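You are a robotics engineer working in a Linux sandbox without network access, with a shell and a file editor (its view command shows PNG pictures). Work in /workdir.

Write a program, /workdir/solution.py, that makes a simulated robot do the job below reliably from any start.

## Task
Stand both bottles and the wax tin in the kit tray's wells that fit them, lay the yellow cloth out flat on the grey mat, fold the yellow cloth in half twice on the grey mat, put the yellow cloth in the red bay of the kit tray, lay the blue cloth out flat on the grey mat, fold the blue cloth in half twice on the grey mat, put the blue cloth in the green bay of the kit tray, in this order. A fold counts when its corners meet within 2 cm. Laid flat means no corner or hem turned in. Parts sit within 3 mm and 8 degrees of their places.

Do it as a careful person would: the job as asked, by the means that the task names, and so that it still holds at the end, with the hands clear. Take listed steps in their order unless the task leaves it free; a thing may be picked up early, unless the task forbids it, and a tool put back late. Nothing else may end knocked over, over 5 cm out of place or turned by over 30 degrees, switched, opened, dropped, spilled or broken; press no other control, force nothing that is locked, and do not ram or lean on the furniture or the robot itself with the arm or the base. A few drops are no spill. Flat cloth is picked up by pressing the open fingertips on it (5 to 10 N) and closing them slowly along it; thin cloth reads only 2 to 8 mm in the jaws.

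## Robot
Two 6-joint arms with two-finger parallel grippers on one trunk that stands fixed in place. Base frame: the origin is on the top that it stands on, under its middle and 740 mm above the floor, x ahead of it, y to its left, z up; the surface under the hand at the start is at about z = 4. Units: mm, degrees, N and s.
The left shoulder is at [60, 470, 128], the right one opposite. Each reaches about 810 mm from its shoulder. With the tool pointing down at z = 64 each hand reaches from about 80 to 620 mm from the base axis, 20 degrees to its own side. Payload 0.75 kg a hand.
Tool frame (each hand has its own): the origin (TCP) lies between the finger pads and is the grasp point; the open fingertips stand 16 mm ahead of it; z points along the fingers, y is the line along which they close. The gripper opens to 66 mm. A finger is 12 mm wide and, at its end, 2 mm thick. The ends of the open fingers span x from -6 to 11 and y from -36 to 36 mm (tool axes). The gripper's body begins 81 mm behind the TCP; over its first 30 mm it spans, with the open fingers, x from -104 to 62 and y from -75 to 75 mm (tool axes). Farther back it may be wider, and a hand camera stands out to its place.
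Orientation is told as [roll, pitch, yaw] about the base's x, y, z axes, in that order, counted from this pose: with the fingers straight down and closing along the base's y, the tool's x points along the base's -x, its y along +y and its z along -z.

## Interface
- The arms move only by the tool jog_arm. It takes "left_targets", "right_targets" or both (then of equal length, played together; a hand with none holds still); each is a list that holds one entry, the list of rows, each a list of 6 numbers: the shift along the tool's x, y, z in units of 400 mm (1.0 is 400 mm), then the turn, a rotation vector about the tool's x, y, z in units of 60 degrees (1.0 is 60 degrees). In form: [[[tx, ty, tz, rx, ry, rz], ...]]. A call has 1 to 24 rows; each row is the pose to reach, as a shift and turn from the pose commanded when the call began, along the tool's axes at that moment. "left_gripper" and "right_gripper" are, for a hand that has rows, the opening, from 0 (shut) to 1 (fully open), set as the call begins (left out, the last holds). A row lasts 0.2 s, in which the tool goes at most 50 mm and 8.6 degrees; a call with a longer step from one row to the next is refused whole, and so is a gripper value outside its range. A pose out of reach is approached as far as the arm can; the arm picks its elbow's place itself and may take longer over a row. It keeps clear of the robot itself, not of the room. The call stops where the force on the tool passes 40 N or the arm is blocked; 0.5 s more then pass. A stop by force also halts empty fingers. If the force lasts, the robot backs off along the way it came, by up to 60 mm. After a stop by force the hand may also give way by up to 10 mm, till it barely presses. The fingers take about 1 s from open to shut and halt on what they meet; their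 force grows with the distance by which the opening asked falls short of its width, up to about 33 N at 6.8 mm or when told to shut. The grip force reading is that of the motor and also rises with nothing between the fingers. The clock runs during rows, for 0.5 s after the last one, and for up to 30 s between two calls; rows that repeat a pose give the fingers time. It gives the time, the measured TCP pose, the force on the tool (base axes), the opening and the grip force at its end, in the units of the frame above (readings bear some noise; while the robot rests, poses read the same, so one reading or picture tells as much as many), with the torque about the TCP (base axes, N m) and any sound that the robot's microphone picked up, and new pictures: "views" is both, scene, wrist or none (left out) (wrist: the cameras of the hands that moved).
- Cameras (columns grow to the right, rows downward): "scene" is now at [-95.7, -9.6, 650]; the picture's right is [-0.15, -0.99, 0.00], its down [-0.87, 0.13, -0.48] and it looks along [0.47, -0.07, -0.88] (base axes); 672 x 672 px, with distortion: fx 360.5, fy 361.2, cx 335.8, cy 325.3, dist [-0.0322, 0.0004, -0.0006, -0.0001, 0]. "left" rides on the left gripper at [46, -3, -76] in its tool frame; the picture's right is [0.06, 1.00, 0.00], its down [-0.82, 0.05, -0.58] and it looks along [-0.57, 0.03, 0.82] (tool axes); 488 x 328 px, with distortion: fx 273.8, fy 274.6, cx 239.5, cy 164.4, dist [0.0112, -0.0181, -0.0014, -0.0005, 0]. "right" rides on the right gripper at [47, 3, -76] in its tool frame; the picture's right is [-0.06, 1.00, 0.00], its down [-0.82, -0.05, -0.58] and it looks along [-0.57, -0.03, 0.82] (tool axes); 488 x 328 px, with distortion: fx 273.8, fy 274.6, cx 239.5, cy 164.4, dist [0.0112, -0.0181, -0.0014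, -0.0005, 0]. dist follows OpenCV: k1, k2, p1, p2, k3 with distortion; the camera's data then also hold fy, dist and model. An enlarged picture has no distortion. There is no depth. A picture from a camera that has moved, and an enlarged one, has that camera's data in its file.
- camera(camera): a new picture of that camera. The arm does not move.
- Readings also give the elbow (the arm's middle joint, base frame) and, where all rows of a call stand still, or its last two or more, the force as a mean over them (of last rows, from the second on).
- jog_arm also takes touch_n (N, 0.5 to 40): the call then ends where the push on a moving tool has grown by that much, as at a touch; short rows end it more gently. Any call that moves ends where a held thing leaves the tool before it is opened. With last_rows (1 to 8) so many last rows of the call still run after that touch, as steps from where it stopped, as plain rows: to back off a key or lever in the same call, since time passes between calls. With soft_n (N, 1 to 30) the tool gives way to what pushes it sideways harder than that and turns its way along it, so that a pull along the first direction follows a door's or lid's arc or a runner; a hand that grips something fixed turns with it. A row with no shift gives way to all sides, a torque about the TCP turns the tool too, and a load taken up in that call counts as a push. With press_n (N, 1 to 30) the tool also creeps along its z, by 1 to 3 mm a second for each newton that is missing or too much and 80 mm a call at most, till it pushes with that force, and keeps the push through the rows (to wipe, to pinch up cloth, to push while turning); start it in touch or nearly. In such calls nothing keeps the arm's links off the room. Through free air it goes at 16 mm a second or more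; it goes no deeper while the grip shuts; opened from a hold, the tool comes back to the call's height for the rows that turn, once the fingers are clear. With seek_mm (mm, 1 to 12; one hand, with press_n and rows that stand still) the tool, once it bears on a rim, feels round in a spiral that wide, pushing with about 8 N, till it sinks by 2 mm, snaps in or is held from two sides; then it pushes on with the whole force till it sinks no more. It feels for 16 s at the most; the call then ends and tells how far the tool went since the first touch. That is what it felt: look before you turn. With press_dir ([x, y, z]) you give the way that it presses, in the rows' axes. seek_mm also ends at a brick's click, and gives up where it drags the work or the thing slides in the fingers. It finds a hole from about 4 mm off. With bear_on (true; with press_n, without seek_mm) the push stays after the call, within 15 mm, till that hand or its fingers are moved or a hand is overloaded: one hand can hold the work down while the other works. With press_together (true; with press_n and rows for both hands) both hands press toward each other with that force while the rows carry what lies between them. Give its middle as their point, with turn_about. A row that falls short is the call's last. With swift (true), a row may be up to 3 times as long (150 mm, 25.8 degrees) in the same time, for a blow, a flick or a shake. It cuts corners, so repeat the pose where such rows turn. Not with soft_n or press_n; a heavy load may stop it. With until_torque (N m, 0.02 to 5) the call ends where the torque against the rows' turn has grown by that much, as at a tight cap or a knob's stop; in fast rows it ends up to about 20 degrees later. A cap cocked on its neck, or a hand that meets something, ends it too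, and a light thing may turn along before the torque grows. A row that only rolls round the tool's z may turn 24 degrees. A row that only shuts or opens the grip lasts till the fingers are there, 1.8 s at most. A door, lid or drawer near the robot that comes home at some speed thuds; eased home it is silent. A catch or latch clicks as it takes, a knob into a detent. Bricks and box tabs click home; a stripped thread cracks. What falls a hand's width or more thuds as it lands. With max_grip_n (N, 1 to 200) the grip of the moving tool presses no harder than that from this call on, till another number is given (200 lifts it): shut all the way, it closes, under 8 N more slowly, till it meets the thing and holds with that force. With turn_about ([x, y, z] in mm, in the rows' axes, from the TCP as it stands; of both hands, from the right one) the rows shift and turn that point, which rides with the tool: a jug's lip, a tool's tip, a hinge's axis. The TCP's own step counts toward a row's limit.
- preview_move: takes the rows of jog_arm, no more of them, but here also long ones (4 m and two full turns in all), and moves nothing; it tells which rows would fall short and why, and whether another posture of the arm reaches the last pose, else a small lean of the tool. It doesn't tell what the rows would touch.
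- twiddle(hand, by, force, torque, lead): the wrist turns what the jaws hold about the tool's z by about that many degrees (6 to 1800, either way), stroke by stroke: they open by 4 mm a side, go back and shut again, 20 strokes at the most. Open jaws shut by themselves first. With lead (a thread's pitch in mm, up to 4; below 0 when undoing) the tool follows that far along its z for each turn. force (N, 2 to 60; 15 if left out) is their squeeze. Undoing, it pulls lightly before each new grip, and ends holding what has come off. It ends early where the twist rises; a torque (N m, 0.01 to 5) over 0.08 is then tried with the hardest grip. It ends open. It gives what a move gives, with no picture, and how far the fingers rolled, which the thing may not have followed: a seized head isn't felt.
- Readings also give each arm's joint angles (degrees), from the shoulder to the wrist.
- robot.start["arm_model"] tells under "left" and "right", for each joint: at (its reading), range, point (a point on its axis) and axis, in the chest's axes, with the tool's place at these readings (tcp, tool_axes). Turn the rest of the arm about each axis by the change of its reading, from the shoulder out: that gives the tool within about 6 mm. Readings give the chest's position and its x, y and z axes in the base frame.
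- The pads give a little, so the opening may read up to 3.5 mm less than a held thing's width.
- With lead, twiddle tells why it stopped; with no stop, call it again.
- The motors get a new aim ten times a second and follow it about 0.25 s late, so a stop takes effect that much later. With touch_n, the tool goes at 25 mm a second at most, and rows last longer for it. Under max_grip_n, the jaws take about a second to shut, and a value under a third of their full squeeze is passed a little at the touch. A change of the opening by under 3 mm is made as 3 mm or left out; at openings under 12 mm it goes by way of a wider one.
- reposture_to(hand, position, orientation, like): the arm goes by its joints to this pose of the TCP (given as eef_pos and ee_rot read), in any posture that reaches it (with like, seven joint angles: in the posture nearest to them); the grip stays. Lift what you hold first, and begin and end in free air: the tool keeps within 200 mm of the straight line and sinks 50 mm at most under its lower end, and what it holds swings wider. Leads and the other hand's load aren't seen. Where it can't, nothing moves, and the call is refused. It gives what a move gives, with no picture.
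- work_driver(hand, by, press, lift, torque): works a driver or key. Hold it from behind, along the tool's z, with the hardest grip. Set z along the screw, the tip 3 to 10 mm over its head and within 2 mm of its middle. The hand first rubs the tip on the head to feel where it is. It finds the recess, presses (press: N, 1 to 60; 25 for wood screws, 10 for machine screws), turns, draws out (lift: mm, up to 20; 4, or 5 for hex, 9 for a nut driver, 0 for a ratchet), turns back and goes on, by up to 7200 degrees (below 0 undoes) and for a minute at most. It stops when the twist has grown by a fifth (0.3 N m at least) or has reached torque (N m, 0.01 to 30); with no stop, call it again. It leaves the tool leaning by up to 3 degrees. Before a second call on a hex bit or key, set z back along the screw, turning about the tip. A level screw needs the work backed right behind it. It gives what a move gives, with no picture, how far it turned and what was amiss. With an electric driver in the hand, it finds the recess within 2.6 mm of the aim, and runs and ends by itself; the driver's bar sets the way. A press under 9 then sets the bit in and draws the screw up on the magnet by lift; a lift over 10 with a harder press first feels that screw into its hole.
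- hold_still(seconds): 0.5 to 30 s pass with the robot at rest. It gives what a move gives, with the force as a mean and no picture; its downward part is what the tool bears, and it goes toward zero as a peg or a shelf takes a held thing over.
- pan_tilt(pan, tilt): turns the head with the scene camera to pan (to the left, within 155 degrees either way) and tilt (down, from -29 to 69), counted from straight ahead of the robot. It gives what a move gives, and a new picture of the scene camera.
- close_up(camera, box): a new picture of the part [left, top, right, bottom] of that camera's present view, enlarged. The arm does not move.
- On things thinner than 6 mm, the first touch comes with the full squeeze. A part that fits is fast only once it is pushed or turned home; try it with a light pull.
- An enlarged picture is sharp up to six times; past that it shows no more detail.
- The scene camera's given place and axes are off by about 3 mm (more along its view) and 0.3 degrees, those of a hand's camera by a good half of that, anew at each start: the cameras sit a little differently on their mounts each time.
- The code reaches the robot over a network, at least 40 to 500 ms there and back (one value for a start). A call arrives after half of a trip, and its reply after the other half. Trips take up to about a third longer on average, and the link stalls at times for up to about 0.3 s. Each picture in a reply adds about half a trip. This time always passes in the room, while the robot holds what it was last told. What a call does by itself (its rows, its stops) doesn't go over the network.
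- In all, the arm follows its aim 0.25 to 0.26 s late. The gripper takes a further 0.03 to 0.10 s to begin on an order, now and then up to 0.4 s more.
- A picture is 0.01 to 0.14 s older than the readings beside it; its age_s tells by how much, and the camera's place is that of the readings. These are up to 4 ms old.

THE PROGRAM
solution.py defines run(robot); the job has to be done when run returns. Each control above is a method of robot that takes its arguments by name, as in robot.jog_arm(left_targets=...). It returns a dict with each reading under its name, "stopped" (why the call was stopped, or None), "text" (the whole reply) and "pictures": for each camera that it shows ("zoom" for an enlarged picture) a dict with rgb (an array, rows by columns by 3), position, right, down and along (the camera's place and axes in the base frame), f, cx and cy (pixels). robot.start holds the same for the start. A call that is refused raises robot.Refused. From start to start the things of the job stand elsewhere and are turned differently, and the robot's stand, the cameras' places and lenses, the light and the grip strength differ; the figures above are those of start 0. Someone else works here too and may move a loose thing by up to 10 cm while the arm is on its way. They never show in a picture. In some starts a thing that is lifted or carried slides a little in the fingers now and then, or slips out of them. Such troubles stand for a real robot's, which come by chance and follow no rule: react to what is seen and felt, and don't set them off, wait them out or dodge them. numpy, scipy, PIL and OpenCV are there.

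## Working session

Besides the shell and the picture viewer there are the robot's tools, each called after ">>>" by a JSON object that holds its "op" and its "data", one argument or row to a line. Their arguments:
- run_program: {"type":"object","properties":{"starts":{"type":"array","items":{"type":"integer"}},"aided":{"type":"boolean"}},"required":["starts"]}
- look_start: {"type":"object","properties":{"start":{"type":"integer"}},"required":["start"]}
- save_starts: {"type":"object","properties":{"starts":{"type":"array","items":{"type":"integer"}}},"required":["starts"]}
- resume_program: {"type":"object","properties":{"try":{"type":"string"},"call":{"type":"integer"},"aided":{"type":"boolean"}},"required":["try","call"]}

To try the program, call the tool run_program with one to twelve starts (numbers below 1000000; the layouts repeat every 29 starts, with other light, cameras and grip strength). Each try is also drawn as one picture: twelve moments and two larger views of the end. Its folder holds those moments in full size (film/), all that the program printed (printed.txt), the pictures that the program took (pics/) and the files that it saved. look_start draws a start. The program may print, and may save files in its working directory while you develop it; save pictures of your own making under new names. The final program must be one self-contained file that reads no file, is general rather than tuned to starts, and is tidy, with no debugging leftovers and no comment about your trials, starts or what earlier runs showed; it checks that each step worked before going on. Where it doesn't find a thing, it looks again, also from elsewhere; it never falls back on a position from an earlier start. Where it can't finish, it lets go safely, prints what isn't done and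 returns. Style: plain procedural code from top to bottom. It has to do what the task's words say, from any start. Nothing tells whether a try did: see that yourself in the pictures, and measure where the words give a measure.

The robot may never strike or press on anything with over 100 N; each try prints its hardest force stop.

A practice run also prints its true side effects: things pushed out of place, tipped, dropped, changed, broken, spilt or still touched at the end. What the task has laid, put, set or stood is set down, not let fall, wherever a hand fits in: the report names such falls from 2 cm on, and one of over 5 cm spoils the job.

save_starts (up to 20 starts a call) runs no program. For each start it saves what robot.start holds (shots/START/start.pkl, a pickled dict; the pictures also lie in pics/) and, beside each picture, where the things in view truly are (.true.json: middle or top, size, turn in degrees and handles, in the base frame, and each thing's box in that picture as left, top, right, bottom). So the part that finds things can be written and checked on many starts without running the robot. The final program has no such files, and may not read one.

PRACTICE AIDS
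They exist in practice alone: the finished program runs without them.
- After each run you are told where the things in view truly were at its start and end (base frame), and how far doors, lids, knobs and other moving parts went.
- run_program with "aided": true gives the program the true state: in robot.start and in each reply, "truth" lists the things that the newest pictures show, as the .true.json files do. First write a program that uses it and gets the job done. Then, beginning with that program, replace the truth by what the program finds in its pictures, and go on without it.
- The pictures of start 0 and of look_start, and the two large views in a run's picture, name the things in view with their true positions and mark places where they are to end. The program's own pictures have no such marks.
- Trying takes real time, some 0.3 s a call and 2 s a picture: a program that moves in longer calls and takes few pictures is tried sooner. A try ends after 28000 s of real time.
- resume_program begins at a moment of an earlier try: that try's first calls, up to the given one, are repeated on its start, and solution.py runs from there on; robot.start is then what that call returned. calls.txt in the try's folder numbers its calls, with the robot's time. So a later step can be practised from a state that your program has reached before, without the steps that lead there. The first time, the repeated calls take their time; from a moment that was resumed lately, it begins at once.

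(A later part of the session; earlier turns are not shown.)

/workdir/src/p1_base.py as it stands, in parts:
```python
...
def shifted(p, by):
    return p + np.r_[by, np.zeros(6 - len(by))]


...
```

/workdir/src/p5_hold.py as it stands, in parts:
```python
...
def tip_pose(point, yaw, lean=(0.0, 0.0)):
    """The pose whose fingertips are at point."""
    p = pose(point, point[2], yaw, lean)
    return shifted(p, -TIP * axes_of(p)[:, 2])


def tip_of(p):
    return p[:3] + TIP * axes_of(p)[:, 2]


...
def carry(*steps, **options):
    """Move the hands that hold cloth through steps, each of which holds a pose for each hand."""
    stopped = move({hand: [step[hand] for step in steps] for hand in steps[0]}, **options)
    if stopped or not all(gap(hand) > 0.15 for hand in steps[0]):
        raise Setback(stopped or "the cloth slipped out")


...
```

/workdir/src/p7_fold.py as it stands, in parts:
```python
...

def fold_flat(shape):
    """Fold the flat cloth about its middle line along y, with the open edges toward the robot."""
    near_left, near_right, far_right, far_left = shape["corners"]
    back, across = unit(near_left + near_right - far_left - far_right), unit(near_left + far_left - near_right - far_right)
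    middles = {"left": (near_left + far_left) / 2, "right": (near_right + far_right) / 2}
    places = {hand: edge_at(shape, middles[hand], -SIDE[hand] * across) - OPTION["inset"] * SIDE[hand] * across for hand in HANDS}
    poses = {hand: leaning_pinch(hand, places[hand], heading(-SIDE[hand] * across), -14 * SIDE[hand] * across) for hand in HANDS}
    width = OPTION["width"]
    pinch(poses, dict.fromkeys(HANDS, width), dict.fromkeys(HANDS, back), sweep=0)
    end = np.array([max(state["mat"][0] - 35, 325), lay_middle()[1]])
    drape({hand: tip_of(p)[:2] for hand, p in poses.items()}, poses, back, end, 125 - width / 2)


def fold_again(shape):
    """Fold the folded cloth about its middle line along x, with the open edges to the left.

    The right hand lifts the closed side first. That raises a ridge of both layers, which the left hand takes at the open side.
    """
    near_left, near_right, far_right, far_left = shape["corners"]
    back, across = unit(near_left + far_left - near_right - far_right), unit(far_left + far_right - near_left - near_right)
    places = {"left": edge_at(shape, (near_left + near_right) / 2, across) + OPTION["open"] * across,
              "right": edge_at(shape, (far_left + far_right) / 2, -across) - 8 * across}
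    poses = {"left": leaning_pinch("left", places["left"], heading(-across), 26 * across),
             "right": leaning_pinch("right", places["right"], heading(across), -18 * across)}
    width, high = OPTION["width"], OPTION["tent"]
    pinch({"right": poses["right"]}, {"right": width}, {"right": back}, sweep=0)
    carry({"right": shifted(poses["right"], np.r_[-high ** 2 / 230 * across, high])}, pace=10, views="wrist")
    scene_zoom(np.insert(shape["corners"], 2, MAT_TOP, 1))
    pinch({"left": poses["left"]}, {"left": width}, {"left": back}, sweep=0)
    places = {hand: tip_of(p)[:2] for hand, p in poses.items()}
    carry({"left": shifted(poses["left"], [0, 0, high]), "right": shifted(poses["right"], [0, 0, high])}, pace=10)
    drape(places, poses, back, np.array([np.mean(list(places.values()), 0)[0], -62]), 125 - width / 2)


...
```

```bash
cd /workdir; cat src/p5_hold.py; cat dev/e17.py
```

```text
# ---------------------------------------------------------------- holding cloth

HAND_BOXES = np.array([[[-20, -36, -45], [15, 36, 16]], [[-45, -62, -81], [68, 62, -45]],
                       [[-45, -75, -135], [68, 75, -81]], [[-122, -28, -150], [-45, 28, -81]],
                       [[-50, -50, -240], [50, 50, -135]]], float)
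HAND_POINTS = np.vstack([np.stack(np.meshgrid(*np.linspace(*box, 4).T), -1).reshape(-1, 3) for box in HAND_BOXES])
OPTION = {}


def clearance(poses):
    """Room between the two grippers."""
    room = []
    for a, b in ((poses["left"], poses["right"]), (poses["right"], poses["left"])):
        points = ((HAND_POINTS @ axes_of(a).T + a[:3] - b[:3]) @ axes_of(b))[:, None]
        outside = np.maximum(np.maximum(HAND_BOXES[:, 0] - points, points - HAND_BOXES[:, 1]), 0)
        room.append(np.linalg.norm(outside, axis=2).min())
    return min(room)


def surface(place):
    """Height of the top under a place: the mat or the table."""
    mat = state["mat"]
    local = turn_z(-mat[2])[:2, :2] @ (np.asarray(place)[:2] - mat[:2])
    return MAT_TOP if np.abs(local).max() < MAT_SIZE / 2 else 0.0


def tip_pose(point, yaw, lean=(0.0, 0.0)):
    """The pose whose fingertips are at point."""
    p = pose(point, point[2], yaw, lean)
    return shifted(p, -TIP * axes_of(p)[:, 2])


def tip_of(p):
    return p[:3] + TIP * axes_of(p)[:, 2]


def holding_pose(hand, point, yaw, tilt=(0.0, 0.0), least=(0.0, 0.0)):
    """Fingertips at point and leaning by least and by what the reach leaves of tilt, or away from the shoulder."""
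    out = outward(hand, point)
    ways = [(lean, share) for lean in range(0, 76, 3) for share in (1, 0.85, 0.7, 0.5, 0.25, 0)[:6 if np.any(tilt) else 1]]
    for lean, share in sorted(ways, key=lambda way: way[0] - 30 * way[1]):
        p = tip_pose(point, np.clip(yaw, out - 150, out + 150), lean * toward(out) + share * np.array(tilt) + least)
        if reachable(hand, p, 14) and (HAND_POINTS[64:] @ axes_of(p)[2]).min() + p[2] > 14:
            return p
    raise Setback("out of reach")


def holding_poses(points, yaws, tilts=None):
    """Poses for the hands, leaning apart as far as they need."""
    middle = np.mean(list(points.values()), 0)
    for apart in range(0, 41, 4):
        poses = {hand: holding_pose(hand, point, yaws[hand], tilts[hand] if tilts else (0, 0), apart * unit((middle - point)[:2]))
                 for hand, point in points.items()}
        if len(poses) == 1 or clearance(poses) > 16:
            return poses
    raise Setback("no room for both hands")


def pinch_pose(hand, place, yaw, least=0):
    """Both fingertips level on the top at place, or None if that is out of reach."""
    out = outward(hand, place)
    yaw = out + wrap(yaw - out)
    way = toward(yaw) * np.sign(toward(yaw) @ toward(out))
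    for lean in range(least, 41, 4):
        slant = np.sin(np.radians(lean))
        p = tip_pose(np.r_[place[:2] + 12 * slant * way, surface(place) + 6 * slant], yaw, lean * way)
        if reachable(hand, p, 14) and reachable(hand, shifted(p, [0, 0, 70]), 4):
            return p
    return None


def press(hands, rows, gaps=None, force=5, **options):
    stay(hands, rows, gaps, press_n=force, **options)


def descend(poses, heights, **options):
    """Come down over the poses by way of these heights, making up for the joints' lag on each leg."""
    for height in heights:
        for hand in poses:
            resync(hand)
        move({hand: shifted(p, [0, 0, height]) for hand, p in poses.items()}, pace=max(8, height * 1.5), **(options if height == heights[-1] else {}))


def jaw_line(p, inward):
    """The level direction along which the jaws close, counted the way that inward points."""
    line = unit(axes_of(p)[:2, 1])
    return line * np.sign(line @ inward)


def holds(hands):
    return all(gap(hand) > 0.55 for hand in hands)


def touch_down(poses, heights, force):
    """Come down on the poses until the fingertips press with that force. An arm is the stiffer the nearer its hand is."""
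    descend(poses, heights)
    for hand in poses:
        resync(hand)
    move({hand: shifted(p, [0, 0, -distance(p, state["arm"][hand]["shoulder"]) ** 2 / 55000]) for hand, p in poses.items()}, pace=7)
    for rows in (3, 2):
        press(poses, rows, force=force)


def pinch(poses, widths, inwards, force=7, sweep=1.0):
    """Press the open fingertips on the cloth; the inner one pins it while the outer one sweeps its edge up.

    A hand that feels nothing bites deeper, leaning more on the finger that slid. Returns by how much it bit deeper.
    """
    inwards = {hand: jaw_line(p, inwards[hand]) for hand, p in poses.items()}
    deeper, tilts, empty = dict.fromkeys(poses, 0), dict.fromkeys(poses, 1.2 * sweep), list(poses)
    travel(raised(poses, 70), widths)
    for more in (0, 4, 10):
        wider = {hand: min(widths[hand] + more, FULL_GAP) for hand in empty}
        if more:
            rise(empty, 30)
            stay(empty, 2, wider)
        touch_down({hand: shifted(poses[hand], np.r_[sweep * more / 2 * inwards[hand], 0, 0, tilts[hand] * inwards[hand]])
                    for hand in empty}, (32, 14), force)
        before = {hand: where(hand) for hand in empty}
        follow({hand: [shifted(before[hand], np.r_[sweep * (wider[hand] / 2 + 3) * inwards[hand], -2] * share) for share in (0.7, 1, 1)]
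                for hand in empty}, dict.fromkeys(empty, 0), press_n=force)
        stay(empty, 2, dict.fromkeys(empty, 0))
        print("   PINCH", more, [(hand[0], gap(hand), round((where(hand) - before[hand])[:2] @ inwards[hand])) for hand in empty])
        deeper.update(dict.fromkeys(empty, more))
        empty = [hand for hand in empty if not holds([hand])]
        if not empty:
            return deeper
        for hand in empty:
            tilts[hand] += np.sign((where(hand) - before[hand])[:2] @ inwards[hand]) * (1.2 if more else 2)
    raise Setback("the cloth was not caught")


def carry(*steps, **options):
    """Move the hands that hold cloth through steps, each of which holds a pose for each hand."""
    stopped = move({hand: [step[hand] for step in steps] for hand in steps[0]}, **options)
    if stopped or not all(gap(hand) > 0.15 for hand in steps[0]):
        raise Setback(stopped or "the cloth slipped out")


def raised(poses, by):
    return {hand: shifted(p, [0, 0, by]) for hand, p in poses.items()}


def rise(hands, by=80):
    move({hand: shifted(state["aim"][hand], [0, 0, by]) for hand in hands}, pace=20)


def let_go():
    """Lower what the hands still hold, open them and draw them up."""
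    for hand in HANDS:
        resync(hand)
    for hand in HANDS:
        point, p = tip_of(where(hand)), where(hand)
        if holds([hand]) and gap(hand) < 14 and point[2] > 45:
            move({hand: shifted(p, [0, 0, 40 - point[2]])}, pace=25)
    stay(HANDS, 3, dict.fromkeys(HANDS, 30))
    move({hand: at_height(state["aim"][hand], max(state["aim"][hand][2], 140)) for hand in HANDS}, pace=25)


def glide(poses, by):
    """Shift the hands from the poses at a steady height. A soft joint that turns back lets the hand sag at first."""
    for share, sag in ((1 / 3, 5.5), (2 / 3, 2), (1, 0)):
        for hand in poses:
            resync(hand)
        move({hand: shifted(p, np.r_[share * by[hand], sag * np.clip(0.2 - unit(by[hand]) @ toward(outward(hand, p)), 0, 1)])
              for hand, p in poses.items()}, pace=8)


def set_down(poses, inwards, stroke):
    """Bring the held edges down to their poses, open the jaws a little and slide them off outwards."""
    descend(poses, (8, 0))
    stay(poses, 2, dict.fromkeys(poses, 13))
    glide(poses, {hand: -(stroke + 8) * jaw_line(p, inwards[hand]) for hand, p in poses.items()})
    rise(poses, 70)


def flat_pinch(hand, place, line):
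    """The handiest pose with both fingertips on the top at place and the jaws along line."""
    ways = [p for p in (pinch_pose(hand, place, heading(line) + turn) for turn in (90, -90)) if p is not None]
    if not ways:
        raise Setback("out of reach")
    return min(ways, key=lambda p: abs(p[3] - outward(hand, place)))


def stroke_flat(tip, hand, far):
    """Hold the cloth down with the other hand, and stroke a corner flat from far inside it."""
    other, inward = HANDS[hand == "left"], tip["inward"]
    poses = {hand: flat_pinch(hand, tip["place"] + far * inward, inward), other: flat_pinch(other, tip["place"] + 280 * inward, inward)}
    travel(raised(poses, 60), dict.fromkeys(HANDS, 0))
    touch_down(poses, (22,), 2)
    press([other], 4, force=14, bear_on=True)
    if OPTION["iron"] == "contact":
        for _ in range(3):
            left = (tip_of(where(hand))[:2] - tip["place"]) @ inward
            if left < 4:
                break
            move({hand: shifted(state["aim"][hand], tip["place"] - 10 * inward - tip_of(where(hand))[:2])}, pace=7, press_n=1)
    else:
        glide({hand: at_height(poses[hand], where(hand)[2] + OPTION["iron"])}, {hand: -(far - 3) * inward})
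        press([hand], 4, force=3)
    print("   STROKE", round((tip_of(where(hand))[:2] - tip["place"]) @ inward), round(cross(inward, tip_of(where(hand))[:2] - tip["place"])))
    for each in HANDS:
        resync(each)
    rise(HANDS, 60)


def slide(shape, by):
    """Press a closed fingertip of each hand on the flat cloth and draw it along."""
    ahead = shape["corners"].mean(0) + [85 * by[0] / np.abs(by).sum(), 0]
    places = {hand: ahead + [0, 100 * SIDE[hand]] for hand in HANDS}
    poses = {hand: flat_pinch(hand, places[hand], [0, 1]) for hand in HANDS}
    travel(raised(poses, 60), dict.fromkeys(poses, 0))
    touch_down(poses, (20,), 3)
    move({hand: shifted(state["aim"][hand], by + 4 * unit(by)) for hand in poses}, pace=8, press_n=3)
    rise(poses, 60)


def pull_taut():
    """Draw the hands apart until the cloth between them is taut. Returns how far apart the fingertips then are."""
    for hand in ("left", "right", "left"):
        before = where(hand)
        apart = axes_of(state["aim"][hand]).T @ [0, SIDE[hand], 0]
        stay([hand], 14, press_n=2, press_dir=apart.round(4).tolist())
        if distance(before, where(hand)) < 25:
            break
    return distance(*[tip_of(where(hand)) for hand in HANDS])
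def see_stowed(colour,felt):
    park(*HANDS); locate_tray(); b=placed(BAYS[felt],state['tray'])
    scene_zoom(square_of(np.r_[b,0],BAY_SIZE,5)); t=truth(colour+' cloth')
    print('   STOWED',gaps_of(colour),own(colour)[:,2],t['lies_open'],(np.array(t['corners'])[:,:2]+state['shift'][:2]-b).round().tolist(),t['top_z'])
def dump(colour,felt):
    shape=see_cloth(colour); p=flat_pinch('right',shape['middle'],[0,1]) if distance(shape['middle'],(60,-470))<620 else None
    if p is None: return
    pinch({'right':p},{'right':60},{'right':np.array([0,1.])},12,0); b=placed(BAYS[felt],state['tray'])
    carry({'right':holding_pose('right',np.r_[p[:2],270],p[3])},{'right':holding_pose('right',np.r_[b,270],p[3])},{'right':holding_pose('right',np.r_[b,60],p[3])}); let_go()
def note(tag,colour):
    print('   OWN',tag,own(colour)[state['order']].round().astype(int).tolist())
def do_cloth(colour,felt,k):
    size=CLOTH_SIZE[colour]; state['colour']=colour; locate_tray()
    shape=spread(colour,8)
    if not nearly_flat(shape,size): raise GiveUp('not flat')
    c=own(colour); state['order']=[int(np.argmin([distance(p,q) for p in c])) for q in shape['corners']]; note('flat',colour)
    print('   FOLD1'); fold_flat(shape)
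    shape=see_cloth(colour,3); note('one',colour)
    if shape['area']>.62*size**2: raise GiveUp('not folded')
    print('   FOLD2'); fold_again(shape)
    shape=see_cloth(colour,5); note('two',colour)
    if shape['area']>.36*size**2: raise GiveUp('not folded')
    print('   STOW'); locate_tray(); stow(shape,felt); see_stowed(colour,felt); note('bay',colour)
def run(robot):
    setup(robot); k=which(robot)
    for n,(colour,felt) in enumerate((('yellow',RED),('blue',GREEN))):
        if n and state['reply']['time']>560: return
        OPTION.update(iron=('contact',2,'contact',4)[(k+n)%4 if k<6 else (k+n+1)%4],width=(40,50)[(k//2+n)%2],drag=55,inset=12,open=(16,26)[k//4%2 if k<8 else k%2],tent=(40,65)[(k//3+n)%2],stroke=(20,8)[k//6%2],bite=36)
        print('   CASE',k,colour,' '.join(f'{a}={b}' for a,b in OPTION.items()))
        try: do_cloth(colour,felt,k)
        except (GiveUp,Setback,robot.Refused) as e:
            print('   GIVEUP',e); let_go()
            try:
                if not n: dump(colour,felt)
            except (GiveUp,Setback,robot.Refused) as e: let_go()
```

```bash
cd /workdir; cat src/p1_base.py; cat src/p4_cloth.py
```

```text
"""Stock the care kit: stand the bottles and the tin in their wells, then spread, fold and stow both cloths.

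Lengths are in mm and angles in degrees. A hand's pose is [x, y, z, yaw, lean x, lean y]: the place of the
TCP, the heading that its camera faces, and the way that the fingers lean from straight down.
"""
import cv2
import numpy as np
from scipy.ndimage import gaussian_filter1d, minimum_filter1d
from scipy.optimize import least_squares
from scipy.spatial.transform import Rotation

HANDS = ("left", "right")
SIDE = {"left": 1.0, "right": -1.0}
FINGERS_DOWN = np.diag([-1.0, 1.0, -1.0])
REAL_JOINTS = [0, 1, 3, 4, 5, 6]
FULL_GAP = 66.0
TIP = 16.0

state = {}


class GiveUp(Exception):
    """A step cannot be finished."""


class Setback(Exception):
    """A move with cloth went wrong: let go, look again and go on from what is seen."""


# ---------------------------------------------------------------- geometry

def wrap(angle, period=360.0):
    return (angle + period / 2) % period - period / 2


def unit(vector):
    return np.asarray(vector, float) / max(np.linalg.norm(vector), 1e-9)


def heading(vector):
    return np.degrees(np.arctan2(vector[1], vector[0]))


def toward(angle):
    return np.array([np.cos(np.radians(angle)), np.sin(np.radians(angle))])


def distance(a, b):
    return np.linalg.norm(np.asarray(a, float)[:2] - np.asarray(b, float)[:2])


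def turn_y(angle):
    c, s = toward(angle)
    return np.array([[c, 0, s], [0, 1, 0], [-s, 0, c]])


def turn_z(angle):
    c, s = toward(angle)
    return np.array([[c, -s, 0], [s, c, 0], [0, 0, 1]])


def turn_by(vector):
    return cv2.Rodrigues(np.radians(np.asarray(vector, float)))[0]


def pose(place, z, yaw=0.0, lean=(0.0, 0.0)):
    return np.array([place[0], place[1], z, yaw, lean[0], lean[1]], float)


def shifted(p, by):
    return p + np.r_[by, np.zeros(6 - len(by))]


def at_height(p, z):
    return np.r_[p[:2], z, p[3:]]


def axes_of(p):
    return turn_by([p[5], -p[4], 0]) @ turn_z(p[3]) @ FINGERS_DOWN


# ---------------------------------------------------------------- kinematics

def arm_from_model(start, hand):
    """Link lengths of an arm. Its errors (joint zeros, seat, camera mount) are found by calibrate_hand."""
    model = start["arm_model"][hand]
    points = np.array(model["point"])
    upper = points[3] - points[1]
    return {"shoulder": points[1] + start["chest position"],
            "upper": np.linalg.norm(upper),
            "crook": heading([upper[2], upper[:2] @ toward(-SIDE[hand] * model["at"][0])]) - model["at"][1],
            "fore": np.linalg.norm(points[5] - points[3]),
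            "hand": np.linalg.norm(np.array(model["tcp"]) - points[5]),
            "range": np.array(model["range"])[REAL_JOINTS],
            "errors": np.zeros(17)}


def forward(hand, q):
    """Place and axes of the tool that the joint angles q stand for."""
    arm, s = state["arm"][hand], -SIDE[hand]
    waist = turn_z(s * q[0])
    fore = waist @ turn_y(q[1] + q[2])
    axes = fore @ turn_z(s * q[3]) @ turn_y(q[4]) @ turn_z(s * q[5])
    elbow = arm["shoulder"] + arm["upper"] * (waist @ turn_y(q[1] + arm["crook"]))[:, 2]
    return elbow + arm["fore"] * fore[:, 2] + arm["hand"] * axes[:, 2], axes


def inverse(hand, place, axes):
    """Joint angles (elbow up) for a tool pose, and by how much the wrist is within the arm's reach."""
    arm, s = state["arm"][hand], -SIDE[hand]
    wrist = place - arm["hand"] * axes[:, 2] - arm["shoulder"]
    a, b, far = arm["upper"], arm["fore"], np.linalg.norm(wrist)
    slope = np.degrees(np.arccos(wrist[2] / far))
    upper = slope - np.degrees(np.arccos(np.clip((a * a + far * far - b * b) / (2 * a * far), -1, 1)))
    fore = slope + np.degrees(np.arccos(np.clip((b * b + far * far - a * a) / (2 * b * far), -1, 1)))
    rest = (turn_z(heading(wrist)) @ turn_y(fore)).T @ axes
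    q = [s * heading(wrist), upper - arm["crook"], fore - upper + arm["crook"], s * heading(rest[:, 2]),
         np.degrees(np.arccos(np.clip(rest[2, 2], -1, 1))), s * heading([-rest[2, 0], rest[2, 1]])]
    return np.array(q), a + b - far


def true_tool(hand, q, errors=None):
    """Where the tool truly is when the joints read q."""
    arm = state["arm"][hand]
    errors = arm["errors"] if errors is None else errors
    place, axes = forward(hand, q + errors[:6])
    seat = turn_by([errors[9], errors[10], 0])
    return arm["shoulder"] + errors[6:9] + seat @ (place - arm["shoulder"]), seat @ axes


def joints_for(hand, p):
    """The joint readings at which the tool truly has the pose p, and the reach that is left."""
    arm = state["arm"][hand]
    errors = arm["errors"]
    seat = turn_by([errors[9], errors[10], 0])
    place = arm["shoulder"] + seat.T @ (p[:3] - arm["shoulder"] - errors[6:9])
    q, spare = inverse(hand, place, seat.T @ axes_of(p))
    return q - errors[:6], spare


def reachable(hand, p, spare=10.0):
    q, left_over = joints_for(hand, p)
    limits = state["arm"][hand]["range"]
    return bool(left_over > spare and q[4] > 18 and abs(q[3]) < 95
                and np.all(q > limits[:, 0] + 4) and np.all(q < limits[:, 1] - 4))


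def outward(hand, place):
    """Heading from the hand's shoulder to a place."""
    return heading(np.asarray(place)[:2] - state["arm"][hand]["shoulder"][:2])


def read_tool(hand):
    reply = state["reply"]
    axes = Rotation.from_euler("xyz", reply[hand + "_ee_rot"], degrees=True).as_matrix() @ FINGERS_DOWN
    return np.array(reply[hand + "_eef_pos"], float), axes


def read_joints(hand):
    return inverse(hand, *read_tool(hand))[0]


def pose_at(hand, q):
    """The hand's true pose at the joint readings q."""
    place, axes = true_tool(hand, q)
    lean = unit(axes[:2, 2]) * np.degrees(np.arccos(np.clip(-axes[2, 2], -1, 1)))
    upright = turn_by([-lean[1], lean[0], 0]) @ axes
    return facing(hand, np.r_[place, heading(-upright[:, 0]), lean])


def facing(hand, p):
    """The same pose, with its yaw counted the way round that the wrist can turn."""
    out = outward(hand, p)
    return np.r_[p[:3], out + wrap(p[3] - out), p[4:]]


def where(hand):
    return pose_at(hand, read_joints(hand))


def gap(hand):
    return state["reply"][hand + "_finger_gap"]


# ---------------------------------------------------------------- motion

def resync(hand):
    """Count the next rows from where the hand has got to."""
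    state["command"][hand] = read_tool(hand)
    state["aim"][hand] = where(hand)


def follow(paths, gaps=None, **options):
    """Play one pose a row for each hand in paths. Returns why the robot stopped early, or None."""
    views = options.pop("views", None)
    count = len(next(iter(paths.values())))
    for first in range(0, count, 24):
        order, goals = dict(options), {}
        for hand, path in paths.items():
            place, axes = state["command"][hand]
            goals[hand] = [forward(hand, joints_for(hand, p)[0]) for p in path[first:first + 24]]
            order[hand + "_targets"] = [[
                np.r_[axes.T @ (to - place) / 400, Rotation.from_matrix(axes.T @ turn).as_rotvec(degrees=True) / 60]
                .round(6).tolist() for to, turn in goals[hand]]]
            if gaps and hand in gaps:
                order[hand + "_gripper"] = float(np.clip(gaps[hand] / FULL_GAP, 0, 1))
        if views and first + 24 >= count:
            order["views"] = views
        state["reply"] = state["robot"].jog_arm(**order)
        for hand, path in paths.items():
            state["command"][hand] = goals[hand][-1]
            state["aim"][hand] = np.array(path[first:first + 24][-1], float)
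            if state["reply"]["stopped"] or "press_n" in options or "soft_n" in options:
                resync(hand)
        if state["reply"]["stopped"]:
            return state["reply"]["stopped"]
    return None


def turn_between(a, b):
    return np.degrees(np.arccos(np.clip((np.trace(axes_of(a).T @ axes_of(b)) - 1) / 2, -1, 1)))


def rows_between(a, b, pace):
    """How many rows the way from one pose to another needs, as a fraction."""
    turn = max(turn_between(a, b), np.hypot(b[3] - a[3], np.linalg.norm(b[4:] - a[4:])))
    return max(np.linalg.norm(b[:3] - a[:3]) / pace, turn / 6.5, 0.01)


def move(routes, pace=40.0, rest=0, gaps=None, **options):
    """Take each hand along straight lines through its poses, pace mm a row; the hands keep in step."""
    routes = {hand: np.vstack([state["aim"][hand], route]) for hand, route in routes.items()}
    paths = {hand: [] for hand in routes}
    for leg in range(len(next(iter(routes.values()))) - 1):
        rows = int(np.ceil(max(rows_between(route[leg], route[leg + 1], pace) for route in routes.values())))
        for hand, route in routes.items():
            paths[hand] += list(np.linspace(route[leg], route[leg + 1], rows + 1)[1:])
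    return follow({hand: path + path[-1:] * rest for hand, path in paths.items()}, gaps, **options)


def stay(hands, rows, gaps=None, **options):
    return follow({hand: [state["aim"][hand]] * rows for hand in hands}, gaps, **options)


def swing_path(hand, goal, rows):
    """Poses from the hand's aim to a goal, joint by joint and never lower than the ends."""
    first, last = joints_for(hand, state["aim"][hand])[0], joints_for(hand, goal)[0]
    roll = state["reply"][hand + "_joint angles"][6]
    first[5] = np.clip(roll + wrap(first[5] - roll), -172, 172)
    path = np.array([pose_at(hand, q) for q in np.linspace(first, last, rows + 1)])
    path[:, 2] = np.maximum(path[:, 2], np.linspace(path[0, 2], path[-1, 2], rows + 1))
    path[0] = state["aim"][hand]
    return path


def travel(goals, gaps=None, **options):
    """Swing the hands to their goals through free air. One waits for the other where they would meet."""
    for rows in (1, 2, 3, 4, 6, 8, 10, 12, 14, 16, 18, 21, 24, 28, 32, 40, 48, 64):
        paths = {hand: swing_path(hand, goal, rows) for hand, goal in goals.items()}
        if all(np.linalg.norm(b[:3] - a[:3]) < 42 and turn_between(a, b) < 6.5 for path in paths.values() for a, b in zip(path, path[1:])):
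            break
    for lag in (0, 4, -4, 8, -8, 16, -16) if len(goals) == 2 else ():
        steps = np.clip(np.arange(rows + abs(lag) + 1)[:, None] - [max(lag, 0), max(-lag, 0)], 0, rows)
        if all(clearance({"left": paths["left"][a], "right": paths["right"][b]}) > 25 for a, b in steps[3:-3:2]):
            paths = {hand: paths[hand][steps[:, k]] for k, hand in enumerate(HANDS)}
            break
    return follow({hand: list(path[1:]) for hand, path in paths.items()}, gaps, **options)


def rest_pose(hand):
    place = state["arm"][hand]["shoulder"][:2] + [180, -30 * SIDE[hand]]
    return pose(place, 270, outward(hand, place))


def park(*hands):
    """Bring the hands out of the scene camera's way."""
    away = [hand for hand in hands if np.abs(state["aim"][hand] - rest_pose(hand)).max() > 5]
    if away:
        travel({hand: rest_pose(hand) for hand in away})


def wake(robot):
    start = robot.start
    state.clear()
    state.update(robot=robot, reply=start, command={}, aim={}, arm={hand: arm_from_model(start, hand) for hand in HANDS})
    state["mount"] = {hand: hand_view(hand, start["pictures"][hand])["mount"] for hand in HANDS}
    for hand in HANDS:
        resync(hand)


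def settle(goals, within=1.5, tries=2):
    """Correct the hands until their readings agree with the goals."""
    for _ in range(tries):
        off = {hand: goal for hand, goal in goals.items() if np.linalg.norm((goal - where(hand))[:3]) > within}
        if not off:
            return
        for hand in off:
            resync(hand)
        move(off)


# ---------------------------------------------------------------- seeing cloth

CLOTH_SIZE = {"yellow": 253.0, "blue": 253.0}


def region_mask(camera, corners):
    """The pixels that show the inside of a polygon."""
    border = np.vstack([np.linspace(a, b, 12) for a, b in zip(corners, np.roll(corners, -1, 0))])
    mask = np.zeros(camera["rgb"].shape[:2], np.uint8)
    return cv2.fillPoly(mask, [project(camera, border).round().astype(np.int32)], 1) > 0


def free_table():
    """The table to the left of the tray."""
    near, far = placed([[-TRAY_SIZE[0] / 2, TRAY_SIZE[1] / 2 + 4], [TRAY_SIZE[0] / 2, TRAY_SIZE[1] / 2 + 4]], state["tray"])
    return np.insert([[10, near[1]], near, far, [745, far[1]], [745, 560], [10, 560]], 2, 0, 1)


def cloth_mask(camera, colour, region):
    _, hue, saturation, value = balanced(camera)
    if colour == "yellow":
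        mask = (hue > 34) & (hue < 85) & (saturation > 0.24) & (value > 0.15)
    else:
        mask = (hue > 195) & (hue < 240) & (saturation > 0.22) & (value > 0.12)
    return biggest(opened(mask & region_mask(camera, region), 3))


def cloth_shape(camera, colour, z, region):
    """The cloth's outline at height z (anticlockwise, a point each mm), its area and its tips; None if unseen."""
    mask = cloth_mask(camera, colour, region)
    if mask.sum() < 300:
        return None
    contour = max(cv2.findContours(mask.astype(np.uint8), cv2.RETR_EXTERNAL, cv2.CHAIN_APPROX_NONE)[0], key=len)
    ring = on_plane(camera, gaussian_filter1d(contour[:, 0].astype(float), 1.2, axis=0, mode="wrap"), z)[:, :2]
    area = cv2.contourArea(ring.astype(np.float32), True)
    ring = ring[::1 if area > 0 else -1]
    ring = np.vstack([ring, ring[:1]])
    walked = np.r_[0, np.cumsum(np.linalg.norm(np.diff(ring, axis=0), axis=1))]
    outline = np.stack([np.interp(np.arange(walked[-1]), walked, ring[:, k]) for k in (0, 1)], 1)
    light = cv2.GaussianBlur(camera["rgb"].astype(np.float32).mean(2), (0, 0), 1.5)
    shape = {"outline": outline, "area": abs(area), "middle": on_plane(camera, np.argwhere(mask)[::7, ::-1], z).mean(0)[:2]}
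    shape["tips"] = find_tips(outline, lambda points: sample(light, project(camera, np.insert(points, 2, z, -1))))
    return shape


def fit_line(points):
    """A point on the best line through the points, its way from the first to the last, and the scatter."""
    middle = points.mean(0)
    _, spread, axes = np.linalg.svd(points - middle, full_matrices=False)
    return middle, axes[0] * np.sign(axes[0] @ (points[-1] - points[0])), spread[1] / np.sqrt(len(points))


def cross(a, b):
    return a[..., 0] * b[..., 1] - a[..., 1] * b[..., 0]


def crossing(first, second):
    return first[0] + first[1] * cross(second[0] - first[0], second[1]) / (cross(first[1], second[1]) + 1e-9)


def find_tips(outline, light_at):
    """The pointed places of an outline. Each is rated by how much it looks like a corner of one flat layer."""
    ahead, behind = np.roll(outline, -16, 0) - outline, np.roll(outline, 16, 0) - outline
    angles = np.degrees(np.arctan2(cross(ahead, behind), (ahead * behind).sum(1))) % 360
    tips = []
    for index in np.flatnonzero((angles == minimum_filter1d(angles, 25, mode="wrap")) & (angles < 140)):
        sides = [fit_line(outline.take(index + way * np.arange(5, 28), 0, mode="wrap")) for way in (1, -1)]
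        place, angle = outline[index], (heading(sides[1][1]) - heading(sides[0][1])) % 360
        blunt = distance(crossing(*sides), place)
        spokes = toward(heading(sides[0][1]) + angle * np.linspace(0.18, 0.82, 9)).T
        light = light_at(place + np.arange(9, 34, 2)[:, None, None] * spokes)
        uneven = np.std(light) / np.mean(light)
        flaws = [(angle - 90) / 16, max(blunt - 1.2, 0) / 1.6, (sides[0][2] + sides[1][2]) / 1.2, uneven / 0.05]
        tips.append({"place": place, "index": index, "angle": angle, "sides": [side[1] for side in sides], "flaws": flaws,
                     "inward": toward(heading(sides[0][1]) + angle / 2), "clean": 1 / (1 + np.sum(np.square(flaws)) / 2)})
    return tips


def quadrilateral(outline):
    """The corners (near left, near right, far right, far left) where the outline's four main sides cross."""
    corners = cv2.boxPoints(cv2.minAreaRect(outline.astype(np.float32))).astype(float)
    corners = corners[np.argsort([(heading(corner - corners.mean(0)) - 90) % 360 for corner in corners])]
    for band in (30, 12, 5):
        lines = []
        for a, b in zip(corners, np.roll(corners, -1, 0)):
            along, off = (outline - a) @ unit(b - a) / distance(a, b), cross(unit(b - a), outline - a)
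            near = np.flatnonzero((np.abs(along - 0.5) < 0.38) & (np.abs(off) < band))
            lines.append(fit_line(outline[near[np.argsort(along[near])]]) if len(near) > 20 else (a, unit(b - a)))
        corners = np.array([crossing(lines[k - 1], lines[k]) for k in range(4)])
    return corners


def squared_up(shape):
    """Add to a shape its quadrilateral, the sides' lengths, and how far the outline strays from corners and sides."""
    corners, outline = quadrilateral(shape["outline"]), shape["outline"]
    ends = list(zip(corners, np.roll(corners, -1, 0)))
    off = np.min([cross(unit(b - a), outline - a) for a, b in ends], 0)
    from_corners = np.linalg.norm(outline[:, None] - corners, axis=2)
    return dict(shape, corners=corners, sides=np.array([distance(a, b) for a, b in ends]), missing=from_corners.min(0),
                ragged=np.abs(off[from_corners.min(1) > 25]).max(initial=0))


def see_cloth(colour, lift=1.5):
    """The shape of a cloth that lies on the table, from an enlarged picture."""
    park(*HANDS)
    for _ in range(3):
        rough = cloth_shape(scene_picture(), colour, MAT_TOP, free_table())
        if rough:
            camera = scene_zoom(np.insert(rough["outline"], 2, MAT_TOP, 1))
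            shape = cloth_shape(camera, colour, surface(rough["middle"]) + lift, free_table())
            if shape and shape["area"] > 0.1 * CLOTH_SIZE[colour] ** 2:
                report(colour, squared_up(shape))
                return squared_up(shape)
    raise GiveUp(f"the {colour} cloth was not found")
```

```bash
cd /workdir; cat src/p6_spread.py; cat dev/sim.py dev/common.py dev/log1.py dev/build.sh
```

```text
# ---------------------------------------------------------------- spreading a cloth

def bite_of(tip):
    """How far inside and outside a tip the two fingers come down."""
    return tip.get("bite") or (34.0, 9.0)


def corner_pinches(hand, tip):
    """The ways in which a hand can pinch a tip of the cloth, as (cost, pose), best first."""
    bite = bite_of(tip)
    place = tip["place"] + tip["inward"] * (bite[0] - bite[1]) / 2
    ways = []
    for skew in (0, 25, -25, 50, -50):
        for yaw in heading(tip["inward"]) + skew + np.array([90, -90]):
            for least in (0, 8, 16, 24):
                p = pinch_pose(hand, place, yaw, least)
                if p is not None and off_tray(place + np.outer([-1, 1], toward(yaw + 90)) * sum(bite) / 2).min() > 14:
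                    ways.append((abs(skew) / 25 + np.linalg.norm(p[4:]) / 30 + abs(p[3] - outward(hand, place)) / 200, p))
    return sorted(ways, key=lambda way: way[0])


def landing_yaw(hand, p, inward, turn, way):
    """The yaw that lays a corner, pinched at p, with its other face up, once the cloth is turned and faces way along x."""
    facing_way = turn + wrap(heading([way, 0]) - heading(jaw_line(p, inward)) - turn)
    return p[3] + facing_way + 45 * way * SIDE[hand]


def pair_pinch(tips, middle):
    """The cost, the poses at which the hands pinch their tips together, and the yaws at which they lay them; or None."""
    across = tips["left"]["place"] - tips["right"]["place"]
    turn, way = wrap(90 - heading(across)), np.sign(cross(middle - tips["right"]["place"], across))
    ways = {hand: [] for hand in HANDS}
    for hand in HANDS:
        for cost, p in corner_pinches(hand, tips[hand]):
            yaw = landing_yaw(hand, p, tips[hand]["inward"], turn, way)
            twist = abs(yaw - outward(hand, state["mat"][:2] + [0, 110 * SIDE[hand]]))
            if twist < 135:
                ways[hand].append((cost + twist / 400, p, yaw))
    for left, right in sorted(((a, b) for a in ways["left"] for b in ways["right"]), key=lambda pair: pair[0][0] ** 2 + pair[1][0] ** 2)[:300]:
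        poses = {"left": left[1], "right": right[1]}
        closed = {hand: shifted(p, 18 * jaw_line(p, tips[hand]["inward"])) for hand, p in poses.items()}
        if clearance(closed) > 10 and clearance(poses) > 10:
            return {"cost": left[0] + right[0], "tips": tips, "turn": turn, "way": way,
                    "poses": poses, "yaws": {"left": left[2], "right": right[2]}}
    return None


def pair_merit(a, b, size, round_trip):
    """How likely two tips are neighbouring corners: clean ones, with one straight hem between them."""
    walk = abs(wrap(a["index"] - b["index"], round_trip))
    return (np.hypot(a["clean"], 0.2) * np.hypot(b["clean"], 0.2) * (distance(a["place"], b["place"]) / walk) ** 3
            * np.interp(walk / size, [0.5, 0.95, 1.04, 1.12], [0.2, 1, 1, 0.03]))


def stretched(plan, middle, z, span, share=1.0):
    """The hands' poses with the cloth between them, when they have made that share of the turn which lines it up."""
    half = span / 2 * toward(90 - (1 - share) * plan["turn"])
    return holding_poses({hand: np.r_[middle + SIDE[hand] * half, z] for hand in HANDS},
                         {hand: p[3] + share * (plan["yaws"][hand] - p[3]) for hand, p in plan["poses"].items()})


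def lifting_steps(plan, size):
    """The steps from a pinch of two tips to where the cloth hangs free over the mat."""
    ends = [tip["place"] + bite_of(tip)[0] * jaw_line(plan["poses"][hand], tip["inward"]) for hand, tip in plan["tips"].items()]
    between, over = np.mean(ends, 0), np.array([np.clip(state["mat"][0], 300, 360), state["mat"][1]])
    return [stretched(plan, between + share * (over - between), z, distance(*ends) - 12, share)
            for share, z in ((0, 90), (0.25, 190), (0.5, size + 10), (0.75, size + 30), (1, size + 30))]


def best_pair(shape, tips, size):
    """The best way to take two tips together, with its merit; or None."""
    pairs = [(pair_merit(a, b, size, len(shape["outline"])), a, b) for a in tips for b in tips
             if a["place"][1] - b["place"][1] > -0.25 * distance(a["place"], b["place"]) and distance(a["place"], b["place"]) > 100]
    best = None
    for merit, a, b in sorted(pairs, key=lambda pair: -pair[0])[:10]:
        if best and best["merit"] > merit:
            break
        plan = pair_pinch({"left": a, "right": b}, shape["middle"])
        if plan and (not best or merit / (1 + plan["cost"] / 4) > best["merit"]):
            try:
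                best = dict(plan, merit=merit / (1 + plan["cost"] / 4), lift=lifting_steps(plan, size))
            except Setback:
                continue
    return best


def corner_tips(shape):
    """The corners of a shape's quadrilateral as tips."""
    corners, tips = shape["corners"], []
    for k, corner in enumerate(corners):
        sides = [unit(corners[k - 3] - corner), unit(corners[k - 1] - corner)]
        tips.append({"place": corner, "sides": sides, "inward": unit(sum(sides)), "clean": 1 / (1 + (shape["missing"][k] / 20) ** 2),
                     "index": np.linalg.norm(shape["outline"] - corner, axis=1).argmin()})
    return tips


def hang_and_trail(shape, size):
    """Lift the cloth by one tip so that it falls open, and draw it out across the mat."""
    options = [(tip["clean"] / (1 + cost / 4), hand, tip, p) for tip in shape["tips"] for hand in HANDS
               for cost, p in corner_pinches(hand, tip)[:1]]
    if not options:
        raise GiveUp("the cloth is out of reach")
    _, hand, tip, p = max(options, key=lambda option: option[0])
    pinch({hand: p}, {hand: sum(bite_of(tip))}, {hand: tip["inward"]})
    mat = state["mat"]
    tail, head = (np.array([215, -110]), np.array([370, 190])) if hand == "left" else (np.array([220, 170]), mat[:2] + [70, -120])
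    yaw = outward(hand, head) + wrap(p[3] + heading(head - tail) - heading(jaw_line(p, tip["inward"])) - outward(hand, head))
    yaw = np.clip(yaw, outward(hand, head) - 130, outward(hand, head) + 130)
    long = 1.36 * size
    carry({hand: shifted(p, [0, 0, 60])}, {hand: holding_pose(hand, [*(0.8 * p[:2] + 0.2 * tail), long], (p[3] + yaw) / 2)},
          {hand: holding_pose(hand, [*tail, long + 20], yaw)}, pace=30, rest=3)
    tilt = 25 * unit(tail - head)
    carry(*[{hand: holding_pose(hand, [*(tail + share * (head - tail)), z], yaw, share * tilt)}
            for share, z in ((0.2, long - 70), (0.75, 70), (1, 30))], pace=25)
    set_down({hand: holding_pose(hand, [*head, surface(head) + 8], yaw, tilt)}, {hand: unit(tail - head)}, bite_of(tip)[0])
    return [(head + 20 * unit(head - tail), tip["clean"])]


def pinch_pair(plan):
    return pinch(plan["poses"], {hand: sum(bite_of(plan["tips"][hand])) for hand in HANDS}, {hand: plan["tips"][hand]["inward"] for hand in HANDS})


def lay_middle():
    """The place on the mat at which both hands reach a flat cloth best."""
    mat = state["mat"]
    return mat[:2] + np.clip([370, -25] - mat[:2], -12, 12)


def stretch_and_lay(plan, size):
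    """Lift the cloth by two tips, stretch it between the hands and draw it down on the mat, over the mat's edge."""
    pinch_pair(plan)
    carry(*plan["lift"], pace=30)
    taut = pull_taut() - 4
    span, middle, way = min(taut, size - 20), lay_middle(), plan["way"]
    inset = np.clip((size - span) / 2, 15, 30)
    start = np.array([max(state["mat"][0] - way * (MAT_SIZE / 2 + 55), 135 if span > 170 else 220), middle[1]])
    end = middle + [way * (size / 2 - inset - 10), 0]
    print("   SPAN", round(taut), "way", way, [gap(hand) for hand in HANDS])
    carry(stretched(plan, start - [way * 15, 0], size + 30, span), pace=25, rest=3)
    places = {hand: end + [0, SIDE[hand] * span / 2] for hand in HANDS}
    inwards = {hand: unit([-way, -SIDE[hand]]) for hand in HANDS}
    downs = holding_poses({hand: np.r_[places[hand], MAT_TOP + 8] for hand in HANDS}, plan["yaws"],
                          {hand: 25 * inwards[hand] for hand in HANDS})
    carry(*[stretched(plan, start + [way * far, 0], size - drop, span) for far, drop in ((0, 10), (50, 45), (110, 95))],
          stretched(plan, end - [way * 70, 0], 65, span), raised(downs, 16), pace=20)
    set_down(downs, inwards, 1.4 * inset)
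    return [(places[hand] - 25 * inwards[hand], plan["tips"][hand]["clean"] * (1 if size - 80 < taut < size - 20 else 0.4)) for hand in HANDS]


def on_mat(points, margin=0.0):
    mat = state["mat"]
    return np.abs((np.asarray(points) - mat[:2]) @ turn_z(mat[2])[:2, :2]).max() < MAT_SIZE / 2 - margin


def nearly_flat(shape, size):
    return np.abs(shape["sides"] / size - 1).max() < 0.08 and shape["area"] > 0.88 * size ** 2


def lies_flat(shape, size):
    return np.abs(shape["sides"] / size - 1).max() < 0.04 and shape["ragged"] < 10 and shape["missing"].max() < 12


def spread(colour, rounds=14):
    """Lay a cloth out flat on the mat. Returns its shape."""
    size, known, curled = CLOTH_SIZE[colour], [], None
    for _ in range(rounds):
        shape = see_cloth(colour)
        try:
            if nearly_flat(shape, size):
                if curled:
                    for k, tip in enumerate(corner_tips(shape)):
                        if k in curled or shape["missing"][k] > 9:
                            print("   PRESS", k)
                            stroke_flat(tip, "left" if k in (0, 3) else "right", np.clip(2 * shape["missing"][k] + 18, 42, 80))
                    curled = None
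                    continue
                if lies_flat(shape, size):
                    if on_mat(shape["corners"], 3):
                        return shape
                    slide(shape, lay_middle() - shape["corners"].mean(0))
                    continue
            for tip in shape["tips"]:
                tip["clean"] = max([tip["clean"]] + [0.6 * clean for place, clean in known if distance(place, tip["place"]) < 30])
            pair = best_pair(shape, shape["tips"], size)
            print("   PAIR", pair and ([t["place"].round().tolist() for t in pair["tips"].values()], round(pair["merit"], 3)))
            if pair and pair["merit"] > (0.04 if known else 0.1):
                known, curled = stretch_and_lay(pair, size), (2, 3) if pair["way"] > 0 else (0, 1)
            else:
                known = hang_and_trail(shape, size)
        except (Setback, state["robot"].Refused) as trouble:
            print("   SETBACK", trouble)
            let_go()
            known = []
    return see_cloth(colour)
# dry run of planning functions on a logged state
import sys; sys.path.insert(0,'/workdir/dev')
from load import *
exec(open('/workdir/solution.py').read().split('# ======== dev harness')[0])
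L=log(runs(20)[int(sys.argv[1])]); i=[i for i,d in enumerate(L) if 'do_cloth' in d['stack']][0]
state.update(pickle.loads(L[i-1]['state'])); state['reply']=[d for d in L[:i] if d['what']=='jog_arm'][-1]
import time
class R:
    rows=0
    def jog_arm(s,**kw):
        r=dict(state['reply'],stopped=None)
        for h in HANDS:
            if h+'_targets' in kw:
                rows=np.array([[0]*6]+kw[h+'_targets'][0]); st=np.linalg.norm(np.diff(rows[:,:3],axis=0),axis=1).max()*400
                rot=Rotation.from_rotvec(rows[:,3:]*60,degrees=True); tu=np.degrees((rot[:-1].inv()*rot[1:]).magnitude()).max()
                assert st<50 and tu<8.6,(st,tu)
                p,a=state['command'][h]; r[h+'_eef_pos']=p+a@rows[-1,:3]*400; r[h+'_ee_rot']=Rotation.from_matrix(a@rot[-1].as_matrix()@FINGERS_DOWN).as_euler('xyz',degrees=True); r[h+'_finger_gap']=1.5; r[h+'_gripper_force']=30; r[h+'_joint angles']=np.insert(inverse(h,r[h+'_eef_pos'],a@rot[-1].as_matrix())[0],2,0)
                n=len(rows)-1
        old=state['reply']; state['reply']=r; P={h:where(h) for h in HANDS}; state['reply']=old; s.rows+=n
        s.worst=min(s.worst,clearance(P)); s.at=[f.name for f in __import__('traceback').extract_stack()][-5:-1] if s.worst==clearance(P) else getattr(s,'at',0); s.bad+=[(h,P[h].round()) for h in HANDS if not reachable(h,P[h],0)]
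        return r
state['robot']=R(); held_state=lambda:0
def square(mid,turn=0,half=(126.5,126.5)):
    c=placed(np.array([[-1,1],[-1,-1],[1,-1],[1,1]])*half,np.r_[mid,turn]); o=np.vstack([np.linspace(a,b,int(distance(a,b)),endpoint=False) for a,b in zip(c,np.roll(c,-1,0))])
    return squared_up({'outline':o,'middle':np.array(mid,float),'area':253.**2})
def attempt(name,f):
    r=state['robot']; r.worst=999; r.bad=[]; r.rows=0; t=time.time()
    try: f()
    except Setback as e: _p('SETBACK',e)
    park(*HANDS); _p(name,'clear %.0f'%r.worst,'rows',r.rows,'cpu %.1f'%(time.time()-t),r.bad[:2],r.at if r.worst<12 else '')
_p=print; print=lambda *a:0; scene_zoom=lambda *a:0
if __name__=='__main__':
  for h in HANDS: resync(h)
  _p([(read_joints(h).round(),state['reply'][h+'_joint angles']) for h in HANDS])
  m=lay_middle(); sh=square(m,5); T=corner_tips(sh); _p(state['mat'])
  OPTION.update(iron='contact',width=40,bite=36,drag=55,inset=12,open=26,tent=65,stroke=20)
  for k in range(4): attempt('iron',lambda:stroke_flat(T[k],'left' if k in (0,3) else 'right',80))
  attempt('fold1',lambda:fold_flat(sh))
  half=square([max(state['mat'][0]-35,325)-52,m[1]],3,(63,126))
  attempt('fold2',lambda:fold_again(half))
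  pk=square([half['middle'][0],-20],3,(63,63))
  for felt in (RED,GREEN): attempt('stow',lambda:stow(pk,felt))
def setup(robot):
    if robot.start['time']>0:
        key=min(RESUME,key=lambda k:abs(k[0]-robot.start['time'])+abs(k[1]-robot.start['left_eef_pos'][0]))
        state.update(RESUME[key],robot=robot,reply=robot.start); state['resumed']={k:state[k] for k in('mount','scene')}
        for h in HANDS: resync(h)
        print('   RESUMED',state['case'],key,robot.start['time']); return
    wake(robot); park(*HANDS); survey()
    for h in HANDS[::-1]: calibrate_hand(h)
    state['shift']=np.r_[state['mat'][:2]-truth('grey mat')['top'][:2],0]
def which(robot):
    key=[round(v,1) for v in robot.start['left_eef_pos']]
    return KEYS.index(key) if key in KEYS else 0
def own(colour): return np.array(truth(colour+' cloth')['own_corners'])+state['shift']
def corner_looks(colour,shape):
    c=own(colour); o=shape['outline']; n=len(o); out=[]
    for i in range(4):
        j=int(np.argmin([distance(p,shape['corners'][i]) for p in c])); eye=state['scene']['position']; q=(eye+(c[j]-eye)*(5.5-eye[2])/(c[j,2]-eye[2]))[:2]
        k=np.linalg.norm(o-q,axis=1).argmin()
        a=min(np.degrees(np.arccos(np.clip(unit(o[(m+9)%n]-o[m%n])@unit(o[(m-9)%n]-o[m%n]),-1,1))) for m in range(k-3,k+4)); d=distance(o[k],q); z=c[j,2]-surface(c[j])
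        out.append(('X' if (a>138 or d>=5) and z<9 else 'U' if (a>125 or d>=5) and z>=9 else 'm' if a>118 else 'o',round(a),round(d),round(z),j))
    return out
def gaps_of(colour):
    c=own(colour); return sorted(round(float(np.linalg.norm(c[i]-c[j]))) for i in range(4) for j in range(i))
def report(colour,shape):
    t=truth(colour+' cloth')
    if not t: print('   SEEN',colour,'area %.2f'%(shape['area']/CLOTH_SIZE[colour]**2),shape['sides'].round(),shape['missing'].round(),round(shape['ragged'])); return
    print('   SEEN',colour,'area %.2f'%(shape['area']/CLOTH_SIZE[colour]**2),shape['sides'].round(),shape['missing'].round(),'rag %.0f'%shape['ragged'],'|',t['lies_open'],'top',t['top_z'],
          ' '.join('%s%d/%d/%d'%c[:4] for c in corner_looks(colour,shape)) if t['lies_open']>0.85 else 'D%s z%s'%(gaps_of(colour),own(colour)[:,2]))
def held_state():
    c=own(state['colour'])
    print('   HOLD',[(h[0],gap(h),(c[np.argmin(np.linalg.norm(c-tip_of(where(h)),axis=1))]-tip_of(where(h))).round().tolist()) for h in HANDS if where(h)[2]<200],c[:,2])
#!/bin/bash
# build.sh [experiment]  -> solution.py with harness
cd /workdir
if [ -n "$1" ]; then cat $(ls src/p*.py | grep -v p9_) "$@" dev/harness.py > solution.py; else cat src/p*.py dev/harness.py > solution.py; fi
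python3 -m py_compile solution.py && rm -rf __pycache__; date
python3 dev/check.py
```

```bash
cd /workdir; python3 - <<'E'
s=open('src/p7_fold.py').read()
s=s.replace('''    carry({"right": shifted(poses["right"], np.r_[-high ** 2 / 230 * across, high])}, pace=10, views="wrist")
''','''    carry({"right": leaning_lift(poses["right"], np.r_[-high ** 2 / 300 * across, high], -36 * across)}, pace=10, views="wrist")
''')
s=s.replace('''def fold_flat(shape):''','''def leaning_lift(p, by, lean):
    return tip_pose(tip_of(p) + by, p[3], lean)


def fold_flat(shape):''')
open('src/p7_fold.py','w').write(s)
E
dev/build.sh dev/keys.py dev/resume.py dev/common.py dev/log1.py dev/e17.py; for k in 8 10 3; do python3 dev/sim.py $k 2>&1 | tail -5; done
```

```text
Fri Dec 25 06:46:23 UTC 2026
undefined: set()
iron clear 50 rows 73 cpu 0.4 [] 
fold1 clear 18 rows 105 cpu 0.5 [] 
fold2 clear 0 rows 177 cpu 1.1 [('right', array([340., -37.,  80.,   3., -36.,  -2.])), ('right', array([340., -37.,  80.,   3., -36.,  -2.]))] ['fold_again', 'pinch', 'travel', 'follow']
stow clear 372 rows 69 cpu 0.2 [] 
stow clear 372 rows 79 cpu 0.2 [] 
iron clear 50 rows 73 cpu 0.3 [] 
fold1 clear 18 rows 105 cpu 0.5 [] 
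fold2 clear 0 rows 176 cpu 0.9 [('left', array([ 235.,  -86.,   26., -177.,   31.,   12.])), ('left', array([ 235.,  -87.,   25., -177.,   31.,   12.]))] ['fold_again', 'pinch', 'travel', 'follow']
stow clear 370 rows 71 cpu 0.2 [] 
stow clear 370 rows 76 cpu 0.2 [] 
iron clear 50 rows 73 cpu 0.4 [] 
fold1 clear 18 rows 105 cpu 0.5 [] 
fold2 clear 0 rows 168 cpu 0.9 [('right', array([334., -30.,  80.,   3., -36.,  -2.])), ('right', array([334., -30.,  80.,   3., -36.,  -2.]))] ['fold_again', 'pinch', 'travel', 'follow']
stow clear 371 rows 69 cpu 0.2 [] 
stow clear 371 rows 79 cpu 0.2 [] 
```

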